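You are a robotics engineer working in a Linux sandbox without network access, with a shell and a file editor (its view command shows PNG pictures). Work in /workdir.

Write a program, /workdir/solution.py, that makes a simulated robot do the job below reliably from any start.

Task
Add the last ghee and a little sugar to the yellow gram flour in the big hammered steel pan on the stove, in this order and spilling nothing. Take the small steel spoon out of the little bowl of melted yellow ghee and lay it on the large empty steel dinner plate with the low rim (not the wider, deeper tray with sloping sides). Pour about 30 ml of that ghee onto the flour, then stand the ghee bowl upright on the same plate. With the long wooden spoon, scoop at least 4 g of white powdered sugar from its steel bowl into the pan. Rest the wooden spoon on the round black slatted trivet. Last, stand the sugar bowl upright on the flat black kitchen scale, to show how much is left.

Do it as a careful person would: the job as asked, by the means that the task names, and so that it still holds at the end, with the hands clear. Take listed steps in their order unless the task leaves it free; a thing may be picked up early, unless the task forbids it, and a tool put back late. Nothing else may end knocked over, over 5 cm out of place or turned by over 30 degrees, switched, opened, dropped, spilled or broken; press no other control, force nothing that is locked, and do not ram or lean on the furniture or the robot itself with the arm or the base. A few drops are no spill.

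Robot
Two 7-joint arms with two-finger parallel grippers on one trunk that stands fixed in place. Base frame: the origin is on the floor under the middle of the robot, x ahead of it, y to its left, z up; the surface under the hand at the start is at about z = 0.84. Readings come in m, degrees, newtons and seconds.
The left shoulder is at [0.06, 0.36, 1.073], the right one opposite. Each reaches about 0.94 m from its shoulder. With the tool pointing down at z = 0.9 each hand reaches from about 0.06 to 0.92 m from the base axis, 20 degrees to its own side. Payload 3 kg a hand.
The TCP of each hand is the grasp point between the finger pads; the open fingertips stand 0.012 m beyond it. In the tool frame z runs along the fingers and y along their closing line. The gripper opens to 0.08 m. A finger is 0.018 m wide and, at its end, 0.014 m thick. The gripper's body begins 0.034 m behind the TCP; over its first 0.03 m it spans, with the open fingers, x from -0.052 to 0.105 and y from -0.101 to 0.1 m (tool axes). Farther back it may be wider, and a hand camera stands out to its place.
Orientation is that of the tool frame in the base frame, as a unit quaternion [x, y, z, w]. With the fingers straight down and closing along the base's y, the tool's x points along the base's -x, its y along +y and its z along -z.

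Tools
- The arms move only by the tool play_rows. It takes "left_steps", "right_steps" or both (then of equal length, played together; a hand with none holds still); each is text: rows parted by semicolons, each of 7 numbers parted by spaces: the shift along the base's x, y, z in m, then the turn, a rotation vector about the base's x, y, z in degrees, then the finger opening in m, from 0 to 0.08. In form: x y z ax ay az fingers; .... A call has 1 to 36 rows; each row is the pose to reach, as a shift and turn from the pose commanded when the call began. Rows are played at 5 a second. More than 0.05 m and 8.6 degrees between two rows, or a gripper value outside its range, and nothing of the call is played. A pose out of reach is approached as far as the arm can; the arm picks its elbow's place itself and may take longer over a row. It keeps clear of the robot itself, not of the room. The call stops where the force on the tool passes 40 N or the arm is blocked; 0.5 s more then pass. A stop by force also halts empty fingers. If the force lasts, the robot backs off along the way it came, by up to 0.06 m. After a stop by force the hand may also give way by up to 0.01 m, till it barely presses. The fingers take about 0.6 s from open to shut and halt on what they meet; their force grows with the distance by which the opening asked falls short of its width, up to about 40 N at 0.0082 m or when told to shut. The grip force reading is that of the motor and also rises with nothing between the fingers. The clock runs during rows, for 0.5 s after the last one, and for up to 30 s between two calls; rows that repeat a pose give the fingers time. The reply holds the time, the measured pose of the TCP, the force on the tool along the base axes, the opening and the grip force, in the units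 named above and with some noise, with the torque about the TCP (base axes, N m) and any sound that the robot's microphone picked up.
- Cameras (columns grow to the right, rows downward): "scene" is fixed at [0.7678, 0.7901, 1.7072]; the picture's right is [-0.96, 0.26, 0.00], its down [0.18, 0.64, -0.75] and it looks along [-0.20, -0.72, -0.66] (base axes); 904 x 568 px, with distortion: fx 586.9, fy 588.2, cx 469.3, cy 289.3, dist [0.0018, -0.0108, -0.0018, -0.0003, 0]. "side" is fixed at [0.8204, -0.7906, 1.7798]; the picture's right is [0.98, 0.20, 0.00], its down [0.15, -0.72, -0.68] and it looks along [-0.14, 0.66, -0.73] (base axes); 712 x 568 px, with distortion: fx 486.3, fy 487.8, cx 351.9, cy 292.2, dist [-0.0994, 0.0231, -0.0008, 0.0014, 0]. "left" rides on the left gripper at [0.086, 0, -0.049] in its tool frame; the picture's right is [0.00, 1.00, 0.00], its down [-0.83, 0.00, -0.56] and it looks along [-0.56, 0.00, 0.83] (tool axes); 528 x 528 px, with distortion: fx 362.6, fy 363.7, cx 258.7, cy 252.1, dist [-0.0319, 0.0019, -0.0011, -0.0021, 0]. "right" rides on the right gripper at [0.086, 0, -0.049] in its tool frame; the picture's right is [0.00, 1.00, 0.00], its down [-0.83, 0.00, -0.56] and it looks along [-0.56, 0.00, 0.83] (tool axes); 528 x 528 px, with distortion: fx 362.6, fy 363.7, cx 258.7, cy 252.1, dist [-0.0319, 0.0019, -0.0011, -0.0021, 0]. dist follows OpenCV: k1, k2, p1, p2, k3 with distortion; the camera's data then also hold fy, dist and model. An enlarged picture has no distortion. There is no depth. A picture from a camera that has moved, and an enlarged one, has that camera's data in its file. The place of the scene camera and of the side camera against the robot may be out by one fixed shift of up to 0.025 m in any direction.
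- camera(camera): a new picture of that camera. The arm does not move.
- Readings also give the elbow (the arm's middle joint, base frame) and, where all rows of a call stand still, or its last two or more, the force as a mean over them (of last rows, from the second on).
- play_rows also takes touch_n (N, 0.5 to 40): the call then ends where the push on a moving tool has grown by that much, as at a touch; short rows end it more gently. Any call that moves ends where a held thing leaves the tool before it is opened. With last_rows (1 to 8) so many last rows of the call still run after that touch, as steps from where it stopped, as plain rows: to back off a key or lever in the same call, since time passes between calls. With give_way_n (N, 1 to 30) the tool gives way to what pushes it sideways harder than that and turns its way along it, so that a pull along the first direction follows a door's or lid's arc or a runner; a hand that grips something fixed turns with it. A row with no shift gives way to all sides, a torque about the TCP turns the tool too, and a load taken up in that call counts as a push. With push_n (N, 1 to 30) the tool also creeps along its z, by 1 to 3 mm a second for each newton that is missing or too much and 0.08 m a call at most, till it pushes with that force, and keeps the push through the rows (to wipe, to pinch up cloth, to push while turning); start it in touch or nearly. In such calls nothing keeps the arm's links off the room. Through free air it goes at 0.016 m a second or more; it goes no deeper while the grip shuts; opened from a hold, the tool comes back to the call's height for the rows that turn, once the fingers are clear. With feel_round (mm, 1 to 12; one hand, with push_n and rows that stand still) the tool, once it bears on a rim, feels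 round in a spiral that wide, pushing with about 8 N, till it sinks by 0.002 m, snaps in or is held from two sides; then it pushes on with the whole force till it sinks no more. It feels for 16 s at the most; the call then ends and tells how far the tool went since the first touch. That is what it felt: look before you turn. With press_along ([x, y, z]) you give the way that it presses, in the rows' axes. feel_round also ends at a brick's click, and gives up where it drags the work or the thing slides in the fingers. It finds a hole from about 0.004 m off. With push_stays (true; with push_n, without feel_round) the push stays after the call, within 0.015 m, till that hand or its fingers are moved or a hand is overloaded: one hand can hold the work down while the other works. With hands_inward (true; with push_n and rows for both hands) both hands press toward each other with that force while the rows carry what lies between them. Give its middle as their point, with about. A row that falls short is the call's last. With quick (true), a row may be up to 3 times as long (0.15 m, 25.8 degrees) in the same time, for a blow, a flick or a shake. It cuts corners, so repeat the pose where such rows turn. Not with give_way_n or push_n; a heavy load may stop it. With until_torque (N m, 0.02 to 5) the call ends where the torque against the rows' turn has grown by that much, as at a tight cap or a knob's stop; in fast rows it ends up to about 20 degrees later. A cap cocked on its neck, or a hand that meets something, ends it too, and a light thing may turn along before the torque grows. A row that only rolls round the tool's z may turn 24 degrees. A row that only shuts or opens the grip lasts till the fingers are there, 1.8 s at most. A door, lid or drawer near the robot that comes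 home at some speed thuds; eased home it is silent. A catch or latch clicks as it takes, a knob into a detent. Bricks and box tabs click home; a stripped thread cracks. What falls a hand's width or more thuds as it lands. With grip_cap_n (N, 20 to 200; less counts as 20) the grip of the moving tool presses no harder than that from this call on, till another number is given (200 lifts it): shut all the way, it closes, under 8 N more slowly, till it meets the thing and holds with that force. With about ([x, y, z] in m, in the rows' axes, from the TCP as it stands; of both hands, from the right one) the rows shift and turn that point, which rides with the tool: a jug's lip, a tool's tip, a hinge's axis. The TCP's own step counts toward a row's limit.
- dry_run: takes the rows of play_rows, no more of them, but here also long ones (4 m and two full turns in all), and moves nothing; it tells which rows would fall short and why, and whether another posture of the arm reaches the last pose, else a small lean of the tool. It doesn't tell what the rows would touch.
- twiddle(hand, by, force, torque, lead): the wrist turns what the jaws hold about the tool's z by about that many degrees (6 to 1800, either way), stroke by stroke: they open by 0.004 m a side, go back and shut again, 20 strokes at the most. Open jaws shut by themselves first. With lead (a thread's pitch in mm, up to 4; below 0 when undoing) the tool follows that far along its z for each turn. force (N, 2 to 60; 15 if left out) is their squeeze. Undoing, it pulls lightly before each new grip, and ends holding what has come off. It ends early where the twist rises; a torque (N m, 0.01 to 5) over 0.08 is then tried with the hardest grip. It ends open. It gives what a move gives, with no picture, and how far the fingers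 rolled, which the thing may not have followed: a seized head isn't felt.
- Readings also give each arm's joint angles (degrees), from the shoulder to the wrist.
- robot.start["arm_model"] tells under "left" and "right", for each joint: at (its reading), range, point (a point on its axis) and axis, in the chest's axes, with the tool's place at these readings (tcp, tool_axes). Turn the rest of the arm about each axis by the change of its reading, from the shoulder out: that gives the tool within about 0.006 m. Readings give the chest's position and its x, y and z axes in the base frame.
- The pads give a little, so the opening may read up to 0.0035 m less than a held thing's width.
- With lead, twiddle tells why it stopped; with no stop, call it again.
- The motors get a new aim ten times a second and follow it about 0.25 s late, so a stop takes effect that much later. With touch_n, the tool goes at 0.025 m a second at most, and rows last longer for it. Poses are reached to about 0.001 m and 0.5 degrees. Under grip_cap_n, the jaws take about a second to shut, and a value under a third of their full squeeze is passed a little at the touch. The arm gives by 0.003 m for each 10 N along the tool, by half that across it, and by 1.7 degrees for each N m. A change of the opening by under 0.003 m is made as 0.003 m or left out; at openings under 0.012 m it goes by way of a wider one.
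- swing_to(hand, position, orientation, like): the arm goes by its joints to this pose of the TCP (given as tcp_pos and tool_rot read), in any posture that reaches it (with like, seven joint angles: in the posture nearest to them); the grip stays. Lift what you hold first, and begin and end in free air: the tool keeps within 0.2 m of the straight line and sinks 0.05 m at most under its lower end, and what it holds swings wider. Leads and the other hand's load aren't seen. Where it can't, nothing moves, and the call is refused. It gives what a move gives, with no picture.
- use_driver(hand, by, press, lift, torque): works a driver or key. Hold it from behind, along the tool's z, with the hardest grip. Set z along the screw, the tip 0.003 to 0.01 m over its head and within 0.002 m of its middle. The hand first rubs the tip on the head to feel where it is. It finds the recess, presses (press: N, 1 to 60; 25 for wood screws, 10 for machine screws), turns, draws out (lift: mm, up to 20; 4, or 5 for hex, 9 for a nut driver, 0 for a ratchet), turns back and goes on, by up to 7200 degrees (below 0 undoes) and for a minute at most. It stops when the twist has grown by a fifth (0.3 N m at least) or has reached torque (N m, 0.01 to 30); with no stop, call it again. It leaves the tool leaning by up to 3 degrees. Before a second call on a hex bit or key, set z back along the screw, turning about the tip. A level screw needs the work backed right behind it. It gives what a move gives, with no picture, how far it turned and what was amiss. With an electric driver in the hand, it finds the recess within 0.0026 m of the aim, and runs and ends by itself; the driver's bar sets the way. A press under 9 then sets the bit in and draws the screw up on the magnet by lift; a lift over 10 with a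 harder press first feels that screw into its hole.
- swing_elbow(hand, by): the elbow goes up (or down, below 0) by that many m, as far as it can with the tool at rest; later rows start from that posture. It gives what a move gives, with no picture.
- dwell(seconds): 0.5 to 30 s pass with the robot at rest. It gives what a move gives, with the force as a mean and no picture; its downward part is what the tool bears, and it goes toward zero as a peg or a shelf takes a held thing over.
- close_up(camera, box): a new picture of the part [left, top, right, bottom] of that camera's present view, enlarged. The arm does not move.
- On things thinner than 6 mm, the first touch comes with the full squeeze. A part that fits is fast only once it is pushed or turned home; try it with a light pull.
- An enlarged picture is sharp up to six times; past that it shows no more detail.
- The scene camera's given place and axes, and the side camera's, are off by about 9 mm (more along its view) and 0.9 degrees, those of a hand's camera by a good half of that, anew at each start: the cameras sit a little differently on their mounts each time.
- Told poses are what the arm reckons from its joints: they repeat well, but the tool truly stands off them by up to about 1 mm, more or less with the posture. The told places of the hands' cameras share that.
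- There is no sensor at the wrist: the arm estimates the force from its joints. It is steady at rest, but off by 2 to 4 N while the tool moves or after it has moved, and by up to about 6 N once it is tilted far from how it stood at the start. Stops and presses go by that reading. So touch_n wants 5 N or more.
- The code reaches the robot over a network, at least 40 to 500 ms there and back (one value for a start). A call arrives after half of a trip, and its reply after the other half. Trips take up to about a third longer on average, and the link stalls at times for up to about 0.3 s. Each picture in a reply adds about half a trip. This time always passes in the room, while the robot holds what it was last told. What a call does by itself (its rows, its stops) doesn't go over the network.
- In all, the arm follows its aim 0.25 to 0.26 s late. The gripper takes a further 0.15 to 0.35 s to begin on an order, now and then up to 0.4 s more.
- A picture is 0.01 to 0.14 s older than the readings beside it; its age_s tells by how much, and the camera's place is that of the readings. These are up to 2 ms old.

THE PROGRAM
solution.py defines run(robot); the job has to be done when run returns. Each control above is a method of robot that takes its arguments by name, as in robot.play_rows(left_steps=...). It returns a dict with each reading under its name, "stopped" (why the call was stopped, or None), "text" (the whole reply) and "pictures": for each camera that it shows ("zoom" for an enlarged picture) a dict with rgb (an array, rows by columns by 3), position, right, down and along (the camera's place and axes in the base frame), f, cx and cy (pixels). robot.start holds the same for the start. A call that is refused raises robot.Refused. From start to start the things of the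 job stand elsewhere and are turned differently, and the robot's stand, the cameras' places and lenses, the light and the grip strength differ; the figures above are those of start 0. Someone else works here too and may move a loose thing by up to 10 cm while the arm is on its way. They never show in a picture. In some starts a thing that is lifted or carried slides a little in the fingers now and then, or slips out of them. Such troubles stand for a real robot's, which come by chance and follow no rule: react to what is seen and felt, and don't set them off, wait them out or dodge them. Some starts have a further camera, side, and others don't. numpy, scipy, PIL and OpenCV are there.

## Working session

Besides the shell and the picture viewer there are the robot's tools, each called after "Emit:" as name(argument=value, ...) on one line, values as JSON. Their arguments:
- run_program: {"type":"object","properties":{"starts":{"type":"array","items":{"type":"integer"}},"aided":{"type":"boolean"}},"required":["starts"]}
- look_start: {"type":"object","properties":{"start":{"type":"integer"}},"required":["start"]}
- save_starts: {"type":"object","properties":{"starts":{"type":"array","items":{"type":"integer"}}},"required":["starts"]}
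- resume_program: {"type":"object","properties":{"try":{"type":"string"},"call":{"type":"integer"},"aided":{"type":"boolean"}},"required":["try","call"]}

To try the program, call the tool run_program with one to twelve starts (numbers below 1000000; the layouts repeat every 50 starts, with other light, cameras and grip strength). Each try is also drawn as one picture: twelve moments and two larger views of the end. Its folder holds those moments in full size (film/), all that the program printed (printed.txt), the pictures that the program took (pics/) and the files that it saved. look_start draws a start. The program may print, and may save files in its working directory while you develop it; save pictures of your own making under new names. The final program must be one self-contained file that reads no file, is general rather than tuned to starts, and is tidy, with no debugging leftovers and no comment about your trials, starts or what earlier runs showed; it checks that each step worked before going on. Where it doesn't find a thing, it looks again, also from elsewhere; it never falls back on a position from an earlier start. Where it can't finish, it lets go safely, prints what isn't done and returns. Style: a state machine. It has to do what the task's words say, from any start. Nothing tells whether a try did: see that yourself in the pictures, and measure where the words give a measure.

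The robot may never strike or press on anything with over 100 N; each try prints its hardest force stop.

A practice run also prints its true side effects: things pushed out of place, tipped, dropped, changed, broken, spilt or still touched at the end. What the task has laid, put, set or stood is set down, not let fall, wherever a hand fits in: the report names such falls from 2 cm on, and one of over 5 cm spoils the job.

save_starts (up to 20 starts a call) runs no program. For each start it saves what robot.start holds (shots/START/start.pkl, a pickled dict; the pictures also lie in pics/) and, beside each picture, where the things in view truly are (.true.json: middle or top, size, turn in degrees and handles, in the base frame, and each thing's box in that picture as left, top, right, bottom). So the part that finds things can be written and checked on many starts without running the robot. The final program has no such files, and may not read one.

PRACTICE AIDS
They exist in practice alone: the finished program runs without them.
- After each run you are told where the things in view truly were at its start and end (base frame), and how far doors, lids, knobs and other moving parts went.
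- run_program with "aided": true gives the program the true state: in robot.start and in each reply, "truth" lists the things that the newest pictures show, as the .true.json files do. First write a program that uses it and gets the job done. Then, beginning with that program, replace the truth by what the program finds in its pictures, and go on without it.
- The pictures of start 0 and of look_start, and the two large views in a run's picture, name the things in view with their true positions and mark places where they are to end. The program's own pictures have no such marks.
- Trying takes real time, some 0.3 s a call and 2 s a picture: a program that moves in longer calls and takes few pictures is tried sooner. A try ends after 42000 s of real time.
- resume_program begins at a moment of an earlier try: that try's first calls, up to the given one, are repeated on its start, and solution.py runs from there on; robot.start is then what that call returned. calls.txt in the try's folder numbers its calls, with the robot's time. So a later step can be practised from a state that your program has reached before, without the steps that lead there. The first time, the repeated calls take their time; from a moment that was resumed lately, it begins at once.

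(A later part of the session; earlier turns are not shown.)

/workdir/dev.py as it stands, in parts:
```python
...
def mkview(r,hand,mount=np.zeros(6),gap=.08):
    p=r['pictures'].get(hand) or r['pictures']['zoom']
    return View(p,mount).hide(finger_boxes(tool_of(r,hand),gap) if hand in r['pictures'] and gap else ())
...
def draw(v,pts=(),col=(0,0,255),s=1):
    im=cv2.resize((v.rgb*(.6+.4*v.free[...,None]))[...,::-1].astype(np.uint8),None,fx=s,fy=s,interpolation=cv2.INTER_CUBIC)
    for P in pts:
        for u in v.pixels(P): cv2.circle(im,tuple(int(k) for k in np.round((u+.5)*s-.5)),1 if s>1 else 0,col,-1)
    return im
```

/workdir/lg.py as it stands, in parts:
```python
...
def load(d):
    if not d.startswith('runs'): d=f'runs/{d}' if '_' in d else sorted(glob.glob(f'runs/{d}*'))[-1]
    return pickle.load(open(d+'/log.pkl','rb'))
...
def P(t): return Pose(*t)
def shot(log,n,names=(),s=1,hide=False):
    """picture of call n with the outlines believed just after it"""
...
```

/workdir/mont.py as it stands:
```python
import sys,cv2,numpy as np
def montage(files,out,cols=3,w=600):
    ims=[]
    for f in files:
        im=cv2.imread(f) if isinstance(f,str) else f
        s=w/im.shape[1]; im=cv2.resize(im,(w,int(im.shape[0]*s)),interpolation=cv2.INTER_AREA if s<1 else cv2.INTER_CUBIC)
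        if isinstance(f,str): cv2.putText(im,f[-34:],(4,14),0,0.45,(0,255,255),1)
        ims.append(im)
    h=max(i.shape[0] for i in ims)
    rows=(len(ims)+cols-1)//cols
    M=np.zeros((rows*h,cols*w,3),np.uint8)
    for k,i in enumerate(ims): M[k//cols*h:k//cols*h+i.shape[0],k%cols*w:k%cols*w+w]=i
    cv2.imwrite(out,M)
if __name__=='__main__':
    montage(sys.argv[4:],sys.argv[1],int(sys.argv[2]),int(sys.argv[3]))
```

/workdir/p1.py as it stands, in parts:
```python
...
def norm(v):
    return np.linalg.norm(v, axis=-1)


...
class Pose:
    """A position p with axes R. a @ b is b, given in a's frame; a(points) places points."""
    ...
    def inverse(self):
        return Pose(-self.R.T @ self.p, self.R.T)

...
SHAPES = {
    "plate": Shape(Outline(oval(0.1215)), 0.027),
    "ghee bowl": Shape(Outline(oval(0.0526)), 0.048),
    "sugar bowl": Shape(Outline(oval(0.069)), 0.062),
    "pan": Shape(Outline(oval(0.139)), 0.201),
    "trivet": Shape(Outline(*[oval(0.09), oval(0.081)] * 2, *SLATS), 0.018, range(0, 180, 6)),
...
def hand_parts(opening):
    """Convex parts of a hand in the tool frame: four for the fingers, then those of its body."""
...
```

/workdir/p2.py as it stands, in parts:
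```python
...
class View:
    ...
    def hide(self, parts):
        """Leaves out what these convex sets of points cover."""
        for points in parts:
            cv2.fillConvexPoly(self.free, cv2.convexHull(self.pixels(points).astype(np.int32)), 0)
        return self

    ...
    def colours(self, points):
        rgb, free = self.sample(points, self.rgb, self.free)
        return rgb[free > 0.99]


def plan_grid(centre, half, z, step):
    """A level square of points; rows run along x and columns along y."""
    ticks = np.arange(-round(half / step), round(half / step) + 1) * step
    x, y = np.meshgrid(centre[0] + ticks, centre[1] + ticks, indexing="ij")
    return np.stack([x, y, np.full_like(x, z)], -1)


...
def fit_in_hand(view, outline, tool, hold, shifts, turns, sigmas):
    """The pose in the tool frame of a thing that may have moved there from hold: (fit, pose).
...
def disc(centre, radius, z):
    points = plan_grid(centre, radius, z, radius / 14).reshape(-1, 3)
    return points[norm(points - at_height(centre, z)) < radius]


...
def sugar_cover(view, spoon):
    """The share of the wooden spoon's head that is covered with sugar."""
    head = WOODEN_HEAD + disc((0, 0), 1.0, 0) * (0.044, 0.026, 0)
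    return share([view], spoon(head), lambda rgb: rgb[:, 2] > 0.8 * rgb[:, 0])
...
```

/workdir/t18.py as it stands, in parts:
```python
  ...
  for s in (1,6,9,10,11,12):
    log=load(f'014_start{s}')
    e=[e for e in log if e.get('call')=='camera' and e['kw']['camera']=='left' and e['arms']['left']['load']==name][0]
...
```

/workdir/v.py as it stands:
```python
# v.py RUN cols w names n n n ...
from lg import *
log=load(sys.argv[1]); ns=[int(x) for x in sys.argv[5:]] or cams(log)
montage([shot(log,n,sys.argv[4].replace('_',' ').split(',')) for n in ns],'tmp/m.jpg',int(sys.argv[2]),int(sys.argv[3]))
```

```bash
cd /workdir; cat dev.py; cat t19.py; ls runs | tail -22; python3 lg.py 014_start9 0 999 | grep -v play_rows | cut -c1-170
```

```text
import pickle,glob,time,sys
exec("".join(open(f"p{k}.py").read() for k in (1,2,3,4)))
from mont import montage
np.set_printoptions(precision=4,suppress=True,linewidth=170)
def finger_boxes(tool,gap): return [tool(p) for p in hand_parts(round(gap,3))[:4]]
def tool_of(r,hand):
    v=View(r['pictures'].get(hand) or r['pictures']['zoom'],np.zeros(6))
    c,s=np.cos(np.radians(34.1)),np.sin(np.radians(34.1))
    return v.told@Pose(CAMERA_AT,np.column_stack([[0,1,0],[-c,0,-s],[-s,0,c]])).inverse()
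def mkview(r,hand,mount=np.zeros(6),gap=.08):
    p=r['pictures'].get(hand) or r['pictures']['zoom']
    return View(p,mount).hide(finger_boxes(tool_of(r,hand),gap) if hand in r['pictures'] and gap else ())
TN={'plate':'steel dinner plate','ghee bowl':'steel ghee bowl','sugar bowl':'steel sugar bowl','pan':'hammered steel kadhai pan','trivet':'trivet','scale':'kitchen scale','wooden spoon':'wooden spoon','small spoon':'steel ghee spoon'}
def truths(log):
    T={}
    for t,r in log: T.update({q['name']:q for q in r.get('truth',[])})
    if 'kitchen scale pan' in T: T['kitchen scale']={'centre':np.array(T['kitchen scale pan']['top'])-[.018,0,0]}
    return {k:np.array(T[v]['centre']) for k,v in TN.items() if v in T}
def draw(v,pts=(),col=(0,0,255),s=1):
    im=cv2.resize((v.rgb*(.6+.4*v.free[...,None]))[...,::-1].astype(np.uint8),None,fx=s,fy=s,interpolation=cv2.INTER_CUBIC)
    for P in pts:
        for u in v.pixels(P): cv2.circle(im,tuple(int(k) for k in np.round((u+.5)*s-.5)),1 if s>1 else 0,col,-1)
    return im
from lg import *
def desc(a,b):
    m=b@a.inverse(); return f"{(m.p*1000).round(1)}{Rotation.from_matrix(m.R).as_rotvec(degrees=True).round(1)}".replace('  ',' ')
ims=[]
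for name in ('ghee bowl','sugar bowl'):
  for d in ['014_start%d'%s for s in (1,6,9,10,11,12)]+['013_start%d'%s for s in (2,5,8,1)]:
    log=load(d)
    es=[e for e in log if e.get('call')=='camera' and e['kw']['camera']=='left' and e['arms']['left']['load']==name][:6]
    if d=='013_start1': es=[[e for e in load('014_start1') if e.get('call')=='camera' and e['kw']['camera']=='left' and e['arms']['left']['load']==name][0]]+es
    out=f'{d[2:]} {name[:2]}'; t0=time.time()
    for k,e in enumerate(es):
        a=e['arms']['left']; v=View(e['reply']['pictures']['left'],a['mount']); T=P(a['aim'])
        if k==0:
            f,hold=fit_in_hand(v,HELD[name],T,P(a['hold']),(.005,.002,.004),(0,0,0),(5,3)); out+=f' ref {f:.2f} {desc(P(a["hold"]),hold)}\n    '; h=hold
        else:
            f,h=fit_in_hand(v,HELD[name],T,hold,(.001,.0005,.015),(2,6,0),(5,3)); out+=f' |{f:.2f} {desc(hold,h)}'
        if k in(0,2): ims.append(draw(v,[(T@h)(HELD[name].points)])[100:])
    print(out.replace('0. ','0 '))
montage(ims,'tmp/m.jpg',6,330)
010_start114
010_start119
010_start124
010_start130
010_start133
010_start136
011_start0
012_start0
013_start1
013_start2
013_start3
013_start4
013_start5
013_start6
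013_start7
013_start8
014_start1
014_start10
014_start11
014_start12
014_start6
014_start9
1 camera survey [('camera', 'left')]
3 swing_elbow survey/make_way_for/park [('hand', 'right'), ('by', 0.3)] t=4.6 p=[0.4196, -0.5796, 1.1926] F=[1.1, 0.8, -1.5] gap=0.08 j=[-6, -27, -20, 126, -9, 80, -23]
5 camera survey/look_at [('camera', 'left')]
7 camera survey/look_at [('camera', 'left')]
9 camera survey/look_at [('camera', 'left')]
11 camera survey/look_at [('camera', 'left')]
   D 11 ['pan', 1.52, 1.52]
13 swing_elbow survey/make_way_for/park [('hand', 'left'), ('by', 0.3)] t=24.8 p=[0.4198, -0.5797, 1.1926] F=[0.3, -0.5, -2.2] gap=0.08 j=[-6, -27, -20, 126, -9, 80, -23]
15 camera survey/look_at [('camera', 'right')]
17 camera survey/look_at [('camera', 'right')]
19 camera survey/look_at [('camera', 'right')]
   D 19 ['plate', 1.13, 0.14]
   D 19 ['ghee bowl', 1.36, 0.25]
   D 19 ['sugar bowl', 1.25]
   D 19 ['trivet', 1.17, 0.49]
   D 19 ['scale', 1.24, 0.7]
   D 19 ['wooden spoon', 1.53, 1.52, 0.93]
   D 19 ['small spoon', 1.36, 0.88, 0.64, 0.63]
21 camera take/locate/look_at [('camera', 'right')]
23 camera take/locate/look_at [('camera', 'right')]
   D 23 ['small spoon', 1.54, 1.53, 0.71, 0.63, 0.63, 0.52, 0.5, 0.5]
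26 camera lay_small_spoon/take/grasp [('camera', 'right')]
   D 26 ['still', 'small spoon', 1.607]
29 camera lay_small_spoon/take/grasp [('camera', 'right')]
32 dwell lay_small_spoon/take/grasp [('seconds', 2)] t=80.1 p=[0.4809, -0.1458, 0.9358] F=[2.5, 0.7, -0.5] gap=0.0122 j=[16, 14, 13, 120, -8, 75, -6]
34 camera lay_small_spoon/take/grasp [('camera', 'right')]
39 camera lay_small_spoon/place/look_past_load [('camera', 'right')]
   D 39 ['plate', 0.96]
   D 45 ['down', 'small spoon', 0.015]
50 camera is_in_place/locate/look_at [('camera', 'right')]
52 camera is_in_place/locate/look_at [('camera', 'right')]
   D 52 ['small spoon', 1.28, 1.28, 0.94, 0.94, 0.68, 0.68, 0.27, 0.27]
   D 52 ['plate', 0.77, 0.3]
54 swing_elbow locate/make_way_for/park [('hand', 'right'), ('by', 0.3)] t=122.7 p=[0.4193, -0.5805, 1.1929] F=[-1.0, -0.2, -1.6] gap=0.0796 j=[-7, -27, -20, 126, -9, 80,
56 camera pour_ghee/locate/look_at [('camera', 'left')]
58 camera pour_ghee/locate/look_at [('camera', 'left')]
   D 58 ['ghee bowl', 1.45, 1.44]
61 camera pour_ghee/grasp [('camera', 'left')]
   D 61 ['still', 'ghee bowl', 2.047]
64 camera pour_ghee/grasp [('camera', 'left')]
67 dwell pour_ghee/grasp [('seconds', 0.5)] t=147.0 p=[0.4193, -0.5805, 1.1929] F=[1.8, 0.1, -1.2] gap=0.0796 j=[-7, -27, -20, 126, -9, 80, -24]
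69 camera pour_ghee/grasp [('camera', 'left')]
70 camera pour_ghee/update_own_hold [('camera', 'left')]
   D 70 ['hold', 'ghee bowl', 1.337, [-0.0262, 1.1516, 1.4436], 0.144]
77 camera pour_ghee/update_own_hold [('camera', 'left')]
   D 77 ['hold', 'ghee bowl', 1.29, [-0.6362, 0.8302, 1.2766], -0.562]
   D 77 ['pan']
   D 77 ['pan', None]
80 dwell pour_ghee [('seconds', 3)] t=168.5 p=[0.4193, -0.5804, 1.1929] F=[1.6, -0.3, -0.3] gap=0.0796 j=[-7, -27, -20, 126, -9, 80, -24]
84 dwell pour_ghee [('seconds', 3)] t=174.7 p=[0.4193, -0.5804, 1.1929] F=[1.5, -0.2, -0.6] gap=0.0796 j=[-7, -27, -20, 126, -9, 80, -24]
88 dwell pour_ghee [('seconds', 1.5)] t=181.2 p=[0.4193, -0.5804, 1.1929] F=[1.3, 0.2, -0.3] gap=0.0796 j=[-7, -27, -20, 126, -9, 80, -24]
90 camera pour_ghee/update_own_hold [('camera', 'left')]
   D 90 ['hold', 'ghee bowl', 1.288, [0.0966, 1.4839, 1.7467], 0.033]
93 camera place/look_past_load/update_own_hold [('camera', 'left')]
   D 93 ['hold', 'ghee bowl', 1.141, [0.211, 0.8531, 1.8349], -0.279]
   D 93 ['plate', 1.05, 0.58]
   D 99 ['down', 'ghee bowl', 0.013]
104 camera is_in_place/locate/look_at [('camera', 'left')]
106 camera is_in_place/locate/look_at [('camera', 'left')]
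   D 106 ['ghee bowl', 1.57, 1.24, 0.26, 0.25]
   D 106 ['plate', 0.79, 0.26]
108 swing_elbow locate/make_way_for/park [('hand', 'left'), ('by', 0.3)] t=220.4 p=[0.4193, -0.5805, 1.1929] F=[1.4, 0.4, -0.6] gap=0.0796 j=[-7, -27, -20, 126, -9, 80, -
110 camera take/locate/look_at [('camera', 'right')]
112 camera take/locate/look_at [('camera', 'right')]
   D 112 ['wooden spoon', 1.68, 1.68, 1.68, 1.68, 0.9, 0.89]
115 camera scoop_sugar/take/grasp [('camera', 'right')]
   D 115 ['still', 'wooden spoon', 1.517]
118 camera scoop_sugar/take/grasp [('camera', 'right')]
121 dwell scoop_sugar/take/grasp [('seconds', 0.5)] t=248.4 p=[0.3462, -0.0903, 0.9063] F=[1.5, 0.1, -3.4] gap=0.0223 j=[35, -10, 9, 159, 9, 28, -55]
123 camera scoop_sugar/take/grasp [('camera', 'right')]
130 swing_elbow locate/make_way_for/park [('hand', 'right'), ('by', 0.3)] t=262.0 p=[0.4192, -0.5806, 1.1929] F=[1.8, 1.5, 0.5] gap=0.0223 j=[-9, -23, -22, 122, 1, 85, -1
133 camera scoop_sugar/locate/look_at [('camera', 'left')]
136 camera scoop_sugar/locate/look_at [('camera', 'left')]
   D 136 ['sugar bowl', 0.9, 0.42]
   D 136 ['scoop', 46.437, 0.0]
139 camera scoop_sugar/look_at [('camera', 'left')]
144 camera scoop_sugar/watch_spoon [('camera', 'left')]
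   D 144 ['hold', 'wooden spoon', 1.127, [-1.0044, 0.9401, -0.2775], 0.448]
   D 144 ['sugar bowl', 1.35, 0.5]
149 dwell scoop_sugar [('seconds', 1)] t=294.5 p=[0.3889, -0.0139, 0.9246] F=[2.5, 1.7, 0.7] gap=0.0223 j=[-4, -2, 51, 148, 6, 23, -4]
151 camera scoop_sugar/watch_spoon [('camera', 'left')]
   D 151 ['hold', 'wooden spoon', 1.132, [3.6566, 1.3542, 3.5616], -3.703]
154 camera tip_sugar/look_at [('camera', 'left')]
159 camera tip_sugar/watch_spoon [('camera', 'left')]
   D 159 ['hold', 'wooden spoon', 0.962, [-5.9655, -0.6113, -3.4109], 2.794]
164 dwell tip_sugar [('seconds', 1)] t=320.6 p=[0.5943, -0.0456, 1.0892] F=[1.0, -1.8, -2.4] gap=0.0223 j=[24, 27, 31, 105, -90, 106, 41]
168 camera tip_sugar/watch_spoon [('camera', 'left')]
   D 168 ['hold', 'wooden spoon', 0.848, [1.7723, 0.2537, 2.0033], -2.086]
171 swing_elbow place/make_way_for/park [('hand', 'left'), ('by', 0.3)] t=331.1 p=[0.5954, -0.0476, 1.0907] F=[0.9, 2.3, -1.1] gap=0.0223 j=[-10, 9, 41, 109, -3, 55, 2]
174 camera rest_wooden_spoon/place/look_past_load [('camera', 'right')]
   D 174 ['trivet', 1.39, 0.67]
   D 182 ['down', 'wooden spoon', 0.0]
187 camera is_in_place/locate/look_at [('camera', 'right')]
189 camera is_in_place/locate/look_at [('camera', 'right')]
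   D 189 ['wooden spoon', 1.63, 1.63, 1.63, 1.1, 0.89, 0.89]
   D 189 ['trivet', 1.02, 0.51]
191 swing_elbow locate/make_way_for/park [('hand', 'right'), ('by', 0.3)] t=374.5 p=[0.4189, -0.5807, 1.1927] F=[1.6, 1.0, -0.6] gap=0.0798 j=[-37, -25, 4, 126, 2, 79, -3
193 camera take/locate/look_at [('camera', 'left')]
195 camera take/locate/look_at [('camera', 'left')]
   D 195 ['sugar bowl', 0.9, 0.41]
198 camera weigh_sugar_bowl/take/grasp [('camera', 'left')]
   D 198 ['still', 'sugar bowl', 2.099]
201 camera weigh_sugar_bowl/take/grasp [('camera', 'left')]
204 dwell weigh_sugar_bowl/take/grasp [('seconds', 0.5)] t=393.4 p=[0.419, -0.5806, 1.1926] F=[1.5, 1.4, -1.4] gap=0.0798 j=[-38, -25, 6, 126, 2, 79, -34]
206 camera weigh_sugar_bowl/take/grasp [('camera', 'left')]
207 camera weigh_sugar_bowl/update_own_hold [('camera', 'left')]
   D 207 ['hold', 'sugar bowl', 1.13, [0.0422, -2.4804, 2.5342], 0.919]
214 camera place/look_past_load/update_own_hold [('camera', 'left')]
   D 214 ['hold', 'sugar bowl', 0.796, [-0.3156, -0.8553, -1.1084], 3.036]
   D 214 ['scale', 1.24]
   D 220 ['down', 'sugar bowl', 0.012]
225 camera is_in_place/locate/look_at [('camera', 'left')]
227 camera is_in_place/locate/look_at [('camera', 'left')]
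   D 227 ['sugar bowl', 0.85, 0.64, 0.59, 0.35]
   D 227 ['scale', 0.91, 0.32]
229 swing_elbow finish/park [('hand', 'left'), ('by', 0.3)] t=439.5 p=[0.4189, -0.5806, 1.1927] F=[0.2, -0.2, -0.5] gap=0.0798 j=[-38, -25, 5, 126, 2, 79, -34]
```

```bash
cd /workdir; python3 v.py 014_start9 4 480 load,pan 70 77 90 93 144 151 159 168 174 207 214 227
```

```text
(no output)
```

View /workdir/tmp/m.jpg

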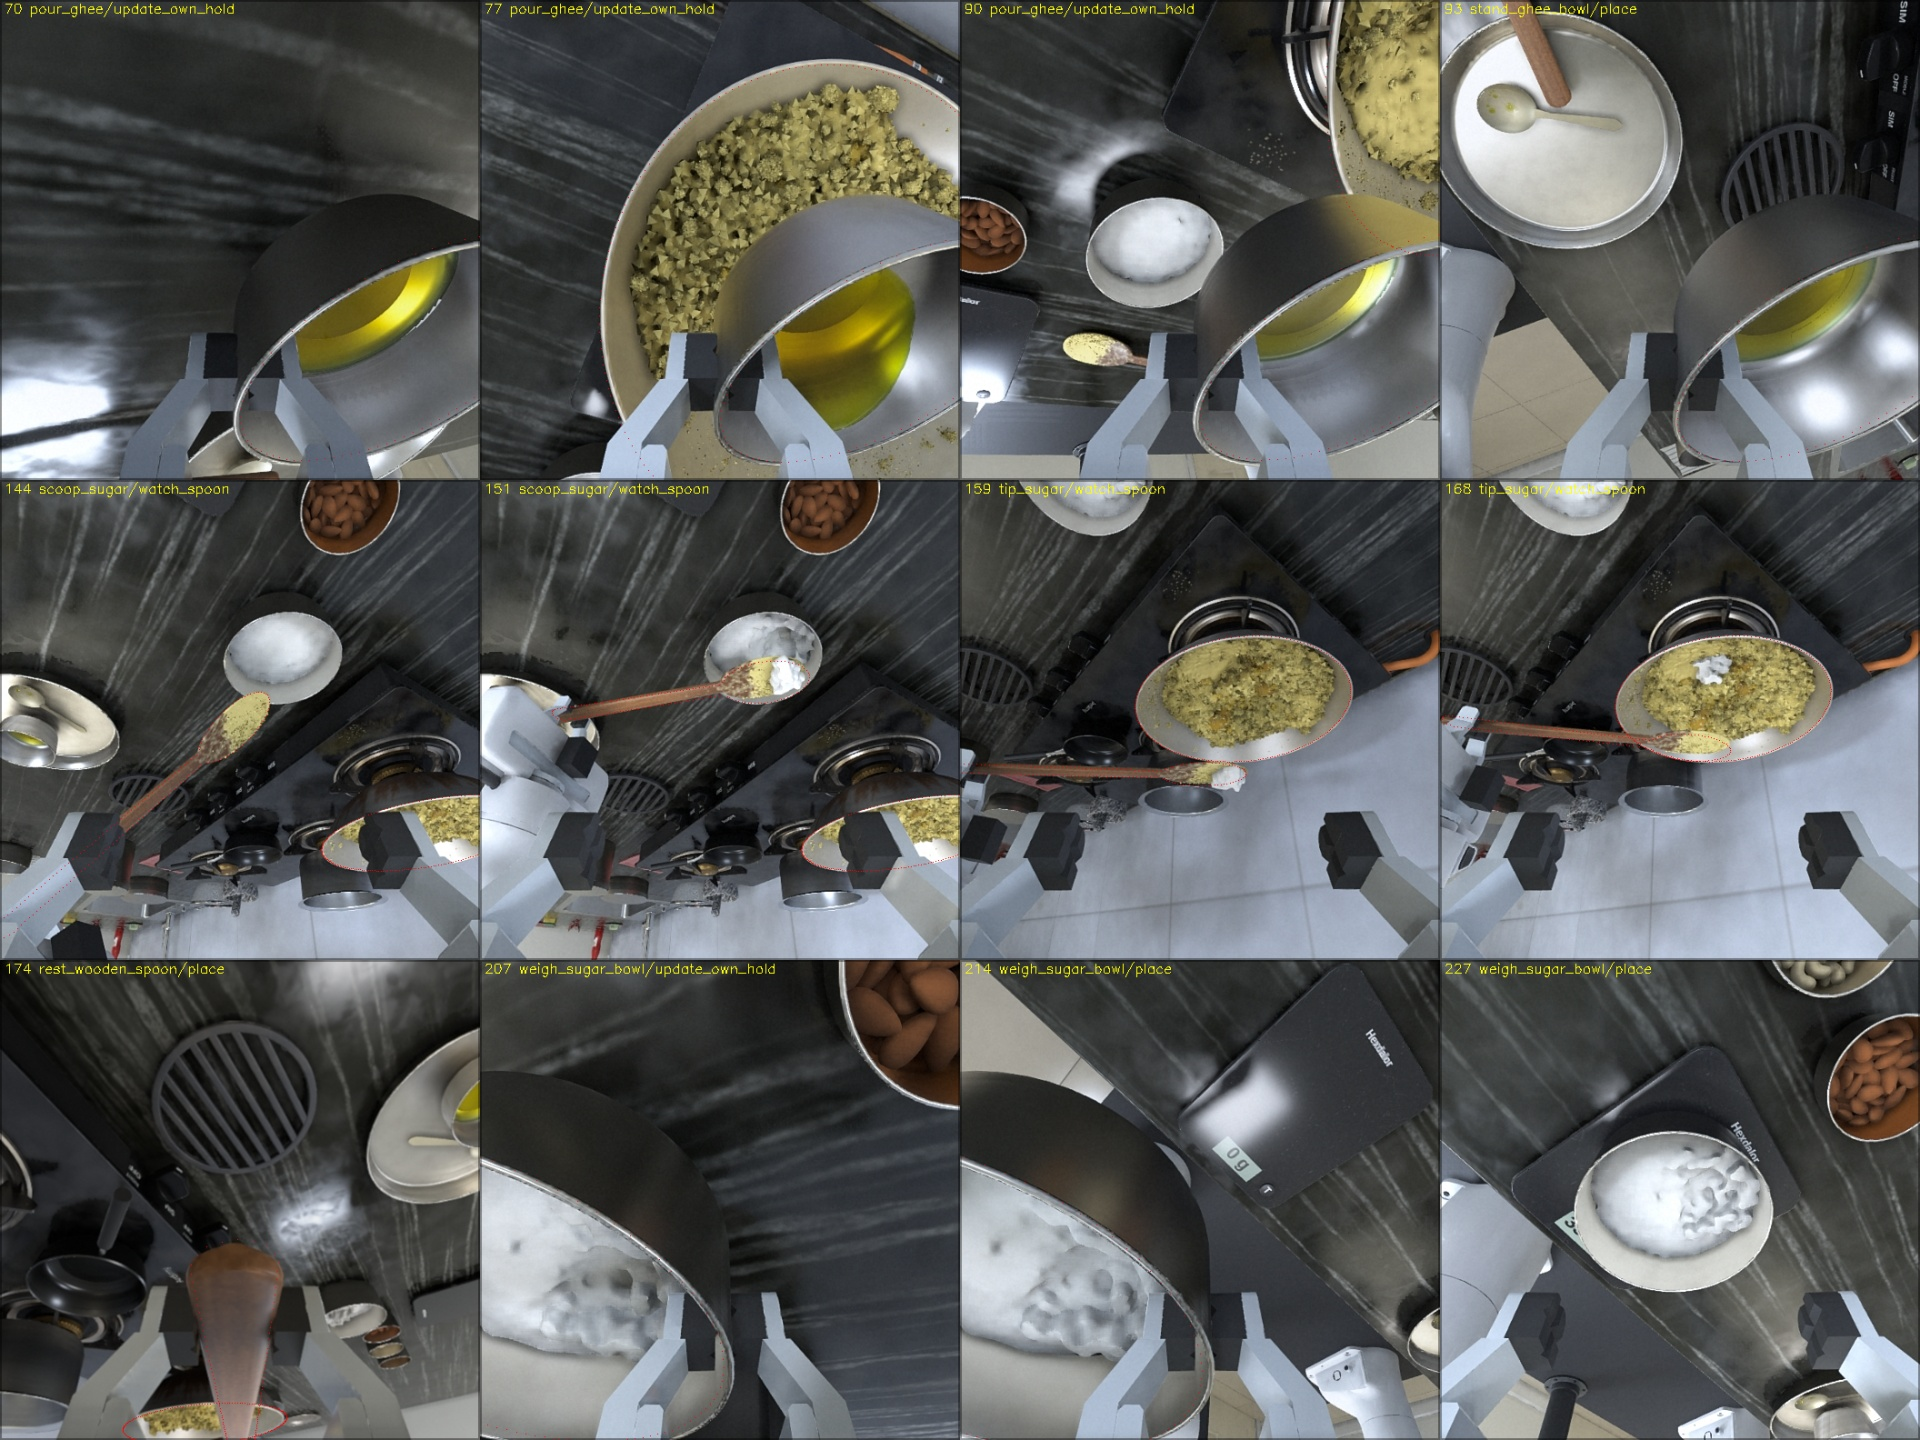

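```bash
cd /workdir; python3 slip.py 014 | grep -E "runs|wooden" | cut -c1-150; cat > t20.py <<'E'
from lg import *
ims=[]
for s in (1,6,9,10,11,12):
    log=load(f'014_start{s}')
    es=[e for e in log if e.get('call')=='camera' and e['kw']['camera']=='right' and e['arms']['right']['load']=='wooden spoon']
    for e in [es[0],es[1],es[-1]]:
        im=shot(log,e['n'],['load'])[230:,130:400].copy(); cv2.putText(im,f"{s} {e['n']}",(4,14),0,.5,(0,255,255),1); ims.append(im)
montage(ims,'tmp/m.jpg',6,300)
E
python3 t20.py
```

```text
runs/014_start1
 121 t=237 scoop_sugar/grasp wooden z=0.906 intool=[-128   -1   50] tilt 6 bel 6 err=[-1 -1  0] gap=0.0224 
 128 t=246 scoop_sugar/travel wooden z=1.096 intool=[-125    0   58] tilt 5 bel 2 err=[0 0 8] gap=0.0224 
 130 t=251 scoop_sugar/travel wooden z=1.193 intool=[-120    0   68] tilt 6 bel 1 err=[ 0  1 19] gap=0.0224 
 142 t=267 scoop_sugar/travel wooden z=1.171 intool=[-115   -1   75] tilt 30 bel 19 err=[ 4 12 25] gap=0.0224 
 144 t=273 scoop_sugar/travel wooden z=1.150 intool=[-114   -1   76] tilt 51 bel 40 err=[14 15 20] gap=0.0224 
 147 t=277 scoop_sugar/scoop_sugar wooden z=1.080 intool=[-112   -1   79] tilt 42 bel 40 err=[0 3 6] gap=0.0224 
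 149 t=284 scoop_sugar/scoop_sugar wooden z=0.925 intool=[-114   -1   77] tilt 1 bel 0 err=[-3  0  3] gap=0.0224 
 157 t=294 tip_sugar/travel wooden z=1.060 intool=[-109    0   82] tilt 4 bel 1 err=[0 1 9] gap=0.0224 
 162 t=303 tip_sugar/tip_sugar wooden z=1.089 intool=[-109    0   83] tilt 2 bel 0 err=[-3 -1  2] gap=0.0224 
 176 t=328 rest_wooden_spoon/travel wooden z=1.120 intool=[-109    0   82] tilt 2 bel 1 err=[-1  0 -1] gap=0.0224 
 178 t=333 rest_wooden_spoon/travel wooden z=1.120 intool=[-104    0   89] tilt 3 bel 1 err=[ 0 -1  8] gap=0.0224 
 189 t=348 rest_wooden_spoon/set_down wooden z=0.859 intool=[-115    1   73] tilt 6 bel 1 err=[  0   0 -11] gap=0.0224 
runs/014_start10
 119 t=285 scoop_sugar/grasp wooden z=0.906 intool=[-129   -2   26] tilt 6 bel 6 err=[-2  1  0] gap=0.0226 
 124 t=291 scoop_sugar/travel wooden z=1.000 intool=[-128   -1   34] tilt 9 bel 6 err=[-1  2  7] gap=0.0222 
 142 t=327 scoop_sugar/travel wooden z=1.147 intool=[-127    0   34] tilt 43 bel 40 err=[5 5 5] gap=0.0222 
 145 t=331 scoop_sugar/scoop_sugar wooden z=1.077 intool=[-128   -1   33] tilt 39 bel 40 err=[-1  2 -1] gap=0.0222 
 152 t=347 tip_sugar/travel wooden z=0.924 intool=[-128   -1   34] tilt 2 bel 5 err=[0 5 3] gap=0.0226 
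 157 t=359 tip_sugar/travel wooden z=1.145 intool=[-123    0   49] tilt 11 bel 0 err=[ 4  5 19] gap=0.0226 
 160 t=364 tip_sugar/tip_sugar wooden z=1.092 intool=[-123   -1   49] tilt 4 bel 0 err=[-2  4 -1] gap=0.0226 
 162 t=370 tip_sugar/tip_sugar wooden z=1.089 intool=[-119   -1   57] tilt 86 bel 90 err=[-3  7 -4] gap=0.0222 
 166 t=378 tip_sugar/tip_sugar wooden z=1.093 intool=[-116    0   65] tilt 8 bel 0 err=[ 0  3 17] gap=0.0226 
 169 t=384 rest_wooden_spoon/travel wooden z=1.092 intool=[-116    0   65] tilt 8 bel 7 err=[-3  1  0] gap=0.0226 
 185 t=416 rest_wooden_spoon/set_down wooden z=0.857 intool=[-122    0   50] tilt 9 bel 1 err=[ -3   2 -17] gap=0.0222 
runs/014_start11
 121 t=247 scoop_sugar/grasp wooden z=0.907 intool=[-126   -1   50] tilt 6 bel 6 err=[-1  1  0] gap=0.0224 
 149 t=293 scoop_sugar/scoop_sugar wooden z=0.922 intool=[-126   -1   51] tilt 2 bel 0 err=[-1  2  3] gap=0.0224 
 154 t=299 tip_sugar/travel wooden z=0.921 intool=[-127   -1   51] tilt 2 bel 4 err=[3 8 5] gap=0.0224 
 159 t=310 tip_sugar/travel wooden z=1.144 intool=[-126    0   51] tilt 4 bel 0 err=[6 7 4] gap=0.0224 
 162 t=314 tip_sugar/tip_sugar wooden z=1.091 intool=[-126   -1   51] tilt 4 bel 0 err=[0 5 2] gap=0.0224 
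 164 t=320 tip_sugar/tip_sugar wooden z=1.089 intool=[-127    0   51] tilt 86 bel 90 err=[ 1  3 -4] gap=0.0224 
 168 t=326 tip_sugar/tip_sugar wooden z=1.091 intool=[-126    0   51] tilt 4 bel 0 err=[0 5 2] gap=0.0224 
 181 t=348 rest_wooden_spoon/travel wooden z=0.926 intool=[-126   -1   52] tilt 5 bel 1 err=[-2  5  5] gap=0.0224 
 185 t=358 rest_wooden_spoon/set_down wooden z=0.860 intool=[-130    0   40] tilt 5 bel 1 err=[-2  5 -8] gap=0.0224 
runs/014_start12
 125 t=258 scoop_sugar/grasp wooden z=0.908 intool=[-116   -1   79] tilt 6 bel 6 err=[-1  4 31] gap=0.0 stopped in row 4 (right hand): the held thing 
 140 t=292 scoop_sugar/grasp wooden z=0.908 intool=[-123    0   49] tilt 5 bel 6 err=[0 1 0] gap=0.0221 
 173 t=348 tip_sugar/travel wooden z=0.925 intool=[-122   -1   49] tilt 2 bel 4 err=[1 5 5] gap=0.0224 
 181 t=363 tip_sugar/tip_sugar wooden z=1.093 intool=[-123   -1   50] tilt 4 bel 0 err=[-3  1  1] gap=0.0224 
 183 t=369 tip_sugar/tip_sugar wooden z=1.089 intool=[-122   -1   49] tilt 86 bel 90 err=[-1  0 -2] gap=0.0221 
 187 t=376 tip_sugar/tip_sugar wooden z=1.092 intool=[-123    0   50] tilt 4 bel 0 err=[-2  0  1] gap=0.0221 
 190 t=381 rest_wooden_spoon/travel wooden z=1.093 intool=[-123   -1   50] tilt 4 bel 2 err=[-1  2  4] gap=0.0221 
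 202 t=406 rest_wooden_spoon/set_down wooden z=0.860 intool=[-127    0   35] tilt 6 bel 1 err=[ -2   2 -12] gap=0.0221 
runs/014_start6
 123 t=264 scoop_sugar/grasp wooden z=0.908 intool=[-129    1   28] tilt 6 bel 6 err=[1 1 1] gap=0.0224 
 130 t=276 scoop_sugar/travel wooden z=1.193 intool=[-127    0   36] tilt 2 bel 2 err=[ 0  1 10] gap=0.0224 
 142 t=293 scoop_sugar/travel wooden z=1.171 intool=[-127    0   36] tilt 22 bel 19 err=[2 4 9] gap=0.0224 
 144 t=298 scoop_sugar/travel wooden z=1.148 intool=[-127    0   36] tilt 43 bel 40 err=[6 6 7] gap=0.0224 
 147 t=302 scoop_sugar/scoop_sugar wooden z=1.076 intool=[-127    0   36] tilt 40 bel 40 err=[0 2 4] gap=0.0224 
 164 t=336 tip_sugar/tip_sugar wooden z=1.090 intool=[-127    0   38] tilt 87 bel 90 err=[-2  3 -2] gap=0.0224 
 168 t=343 tip_sugar/tip_sugar wooden z=1.091 intool=[-127    0   39] tilt 3 bel 0 err=[-1  1  4] gap=0.0224 
 171 t=348 rest_wooden_spoon/travel wooden z=1.090 intool=[-127    0   38] tilt 3 bel 3 err=[1 4 5] gap=0.0224 
 185 t=377 rest_wooden_spoon/set_down wooden z=0.856 intool=[-130    1   16] tilt 8 bel 1 err=[ -1   5 -17] gap=0.0224 
runs/014_start9
 119 t=247 scoop_sugar/grasp wooden z=0.906 intool=[-131   -2   27] tilt 5 bel 6 err=[-2  0  0] gap=0.0223 
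 152 t=298 tip_sugar/travel wooden z=0.924 intool=[-130   -1   27] tilt 2 bel 3 err=[0 4 4] gap=0.0223 
 160 t=312 tip_sugar/tip_sugar wooden z=1.090 intool=[-130    0   27] tilt 4 bel 0 err=[-3  0  0] gap=0.0223 
 169 t=330 rest_wooden_spoon/travel wooden z=1.091 intool=[-130    0   27] tilt 4 bel 2 err=[-2  1  2] gap=0.0223 
 181 t=354 rest_wooden_spoon/set_down wooden z=0.856 intool=[-133    1    9] tilt 7 bel 1 err=[ -3   0 -16] gap=0.0223 
```

View /workdir/tmp/m.jpg

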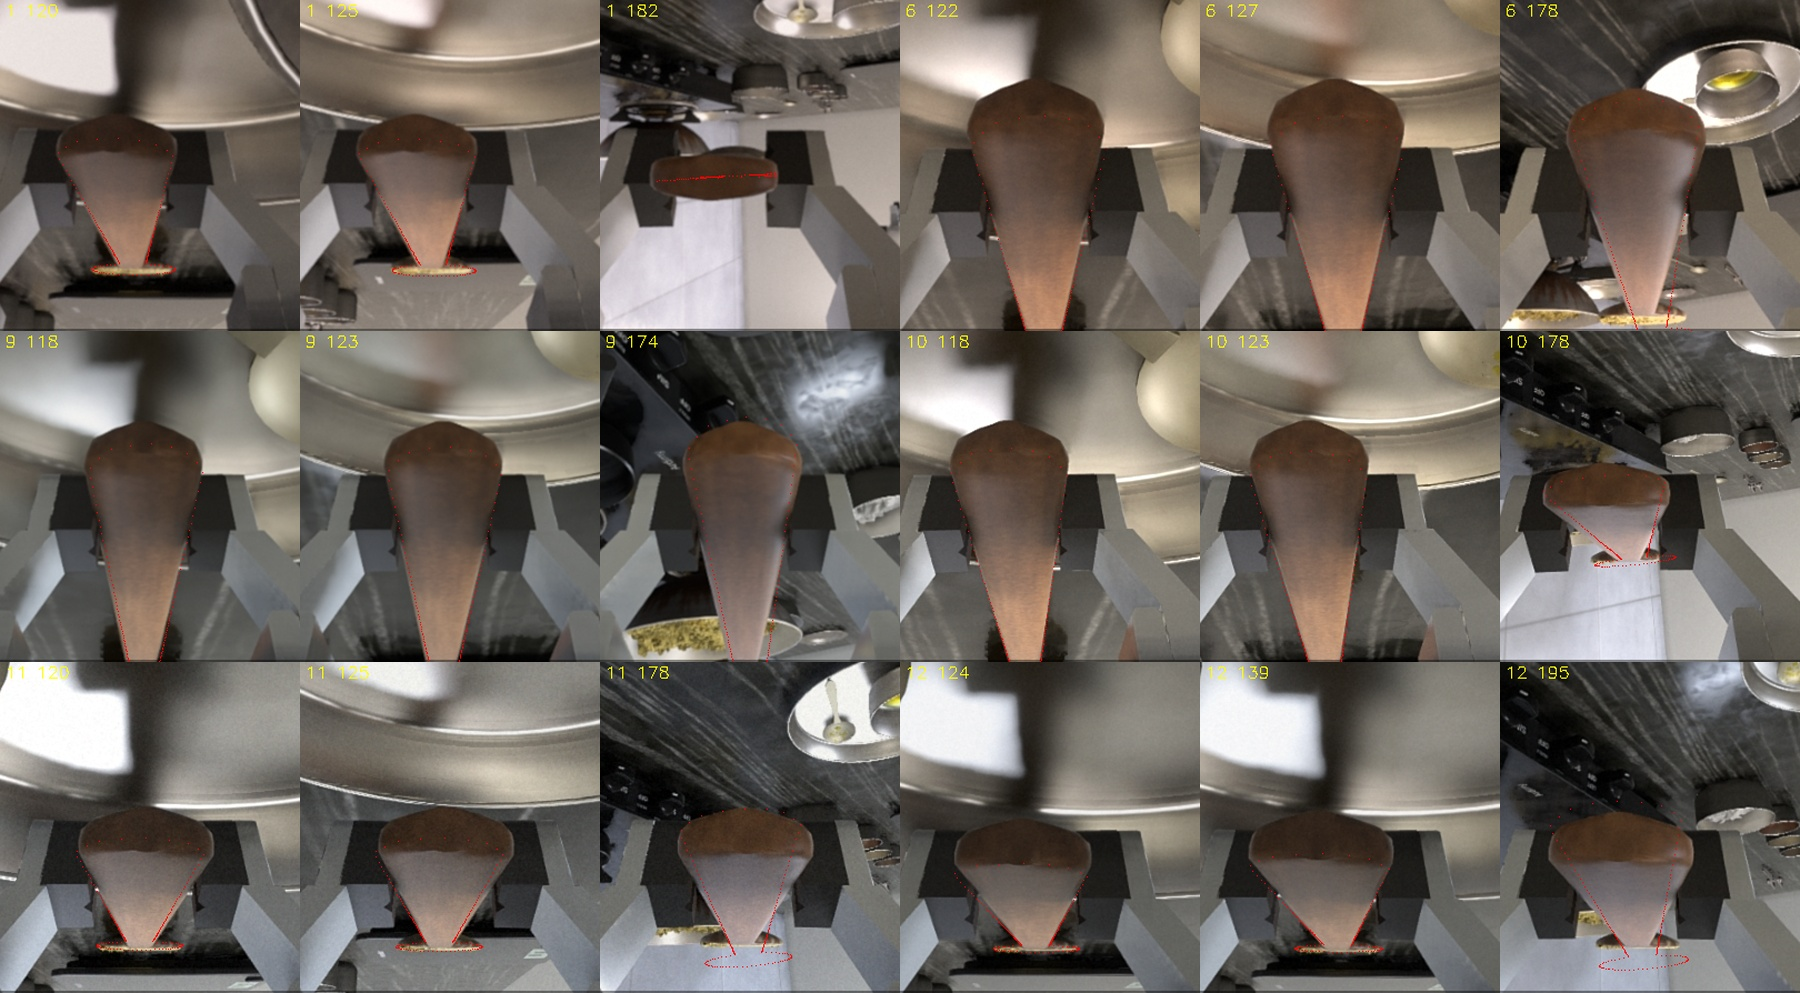

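```bash
cd /workdir
cat > t21.py <<'E'
from lg import *
def sugar_area(view,pan):
    pts=disc(pan.p,0.09,pan.p[2]-0.02); pts=plan_grid(pan.p,0.09,pan.p[2]-0.02,0.001).reshape(-1,3); pts=pts[norm((pts-pan.p)[:,:2])<.09]
    c=view.colours(pts); return (c[:,2]>0.85*c[:,0]).sum()/100
ims=[]
for s in (1,6,9,10,11,12):
    log=load(f'014_start{s}'); es=[e for e in log if 'call' in e]
    hold=None; t0=time.time()
    for k,e in enumerate(es):
        a=e['arms']['right']
        if a['load']!='wooden spoon': hold=None; continue
        if hold is None: hold=P(a['hold'])
        if e['call']=='camera' and 'watch_spoon' in e['stack']:
            T=P(a['aim']); v=mkview(e['reply'],'left',e['arms']['left']['mount']).hide([T(p) for p in hand_parts(.022)])
            f,h=fit_in_hand(v,SHAPES['wooden spoon'].outline,T,hold,(.002,.002,.002),(0,20,0),(3,1.5))
            m=h@hold.inverse()
            tr=[t for t in es[k-1]['truth'] if t['name']=='wooden spoon']
            B=T@h
            out=f"{s} {e['n']} {e['stack'][0]} fit {f:.2f} shift {(m.p*1000).round(1)} piv {Rotation.from_matrix(m.R).as_rotvec(degrees=True)[1]:.1f} pitch {B.pitch:.1f}"
            if tr: out+=f" true tilt {tr[0]['tilt']} err {((B((0,0,-.0035))-tr[0]['centre'])*1000).round(1)}"
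            out+=f" cover {sugar_cover(v,B):.2f}"
            if e['stack'][0]=='tip_sugar':
                v.hide([B(SHAPES['wooden spoon'].body)]); out+=f" area {sugar_area(v,P(e['places']['pan'])):.1f}"
            print(out); hold=Pose(hold.p*0,m.R)@hold
            ims.append(draw(v,[B(SHAPES['wooden spoon'].outline.points[::2])])[110:370,:440])
    print(time.time()-t0)
montage(ims,'tmp/m.jpg',4,480)
E
python3 t21.py
```

```text
1 146 scoop_sugar fit 1.20 shift [ 0.2  0.6 -0.1] piv 11.8 pitch 51.8 true tilt 51 err [-0.4  1.3  0.8] cover 0.00
1 153 scoop_sugar fit 1.18 shift [0.7 0.8 0.5] piv -0.3 pitch 0.4 true tilt 1 err [-0.5  1.6  2.4] cover 0.43
1 161 tip_sugar fit 0.90 shift [0.7 0.1 0.1] piv 3.3 pitch 4.1 true tilt 4 err [0.5 1.3 1.7] cover 0.47 area 0.0
1 170 tip_sugar fit 0.99 shift [0.4 0.1 0. ] piv 0.8 pitch 0.4 true tilt 2 err [0.2 1.1 1.3] cover 0.00 area 19.2
0.2315511703491211
6 146 scoop_sugar fit 1.05 shift [ 1.   0.3 -0.3] piv 3.5 pitch 43.5 true tilt 43 err [0.9 0.3 0.5] cover 0.00
6 153 scoop_sugar fit 1.11 shift [0.4 0.7 0.5] piv 0.0 pitch 0.6 true tilt 2 err [0.5 0.9 1.4] cover 0.40
6 161 tip_sugar fit 0.82 shift [0.4 0.2 0.3] piv 0.4 pitch 1.8 true tilt 2 err [1.  0.7 1.2] cover 0.41 area 0.0
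6 170 tip_sugar fit 0.82 shift [0.3 0.2 0.1] piv 0.3 pitch 0.9 true tilt 3 err [ 0.4 -0.2  1.1] cover 0.00 area 22.1
0.2317183017730713
9 144 scoop_sugar fit 1.08 shift [ 0.3  0.2 -0.1] piv 0.6 pitch 40.6 true tilt 40 err [ 0.9  0.2 -0. ] cover 0.00
9 151 scoop_sugar fit 1.14 shift [0.4 0.6 0.4] piv -0.5 pitch -0.4 true tilt 2 err [0.3 0.8 1.2] cover 0.34
9 159 tip_sugar fit 0.86 shift [ 0.9 -0.2 -0.4] piv 0.3 pitch 3.7 true tilt 5 err [ 0.4 -1.   0.8] cover 0.34 area 0.0
9 168 tip_sugar fit 0.73 shift [0.1 0.9 1.6] piv -2.6 pitch -1.7 true tilt 4 err [1.  1.  5.4] cover 0.40 area 16.0
0.22533488273620605
10 144 scoop_sugar fit 1.05 shift [-0.6  0.9  0. ] piv 4.0 pitch 44.0 true tilt 43 err [ 0.5  0.1 -1.4] cover 0.00
10 151 scoop_sugar fit 1.10 shift [0.7 1.1 0.8] piv -0.3 pitch -0.1 true tilt 2 err [ 0.3  1.1 -1.1] cover 0.25
10 159 tip_sugar fit 0.80 shift [-0.1  0.4  0.7] piv 6.7 pitch 11.3 true tilt 11 err [ 1.2 -0.5 -0.1] cover 0.26 area 0.0
10 168 tip_sugar fit 0.99 shift [0.3 1.  1.4] piv 7.2 pitch 8.5 true tilt 8 err [ 0.2 -0.  -0.9] cover 0.00 area 13.1
0.247267484664917
11 146 scoop_sugar fit 1.08 shift [-0.3  0.2 -0.3] piv 0.3 pitch 40.3 true tilt 40 err [ 1.4  0.4 -0.7] cover 0.00
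11 153 scoop_sugar fit 1.06 shift [0.1 0.7 0.4] piv -0.3 pitch -0.6 true tilt 2 err [0.6 0.6 0.9] cover 0.31
11 161 tip_sugar fit 0.78 shift [ 0.2  0.1 -0.1] piv 0.2 pitch 3.4 true tilt 4 err [ 1.7 -0.8 -0.2] cover 0.32 area 0.0
11 170 tip_sugar fit 0.90 shift [-0.2  0.1 -0.1] piv 0.3 pitch 1.8 true tilt 4 err [ 1.9 -0.5 -0.7] cover 0.00 area 20.4
0.2184898853302002
12 165 scoop_sugar fit 1.30 shift [ 0.   0.1 -0.2] piv 0.1 pitch 40.1 true tilt 39 err [-0.5  0.4  0.7] cover 0.00
12 172 scoop_sugar fit 1.22 shift [0.9 0.8 0.4] piv -0.9 pitch -0.6 true tilt 2 err [-1.3  2.1  2.1] cover 0.29
12 180 tip_sugar fit 0.82 shift [0.6 0.2 0.5] piv 0.5 pitch 3.8 true tilt 5 err [-1.   1.7  1.2] cover 0.33 area 0.0
12 189 tip_sugar fit 0.88 shift [0.5 0.1 0.1] piv 0.6 pitch 2.0 true tilt 4 err [-0.2  0.9  0.2] cover 0.00 area 13.7
0.21039438247680664
```

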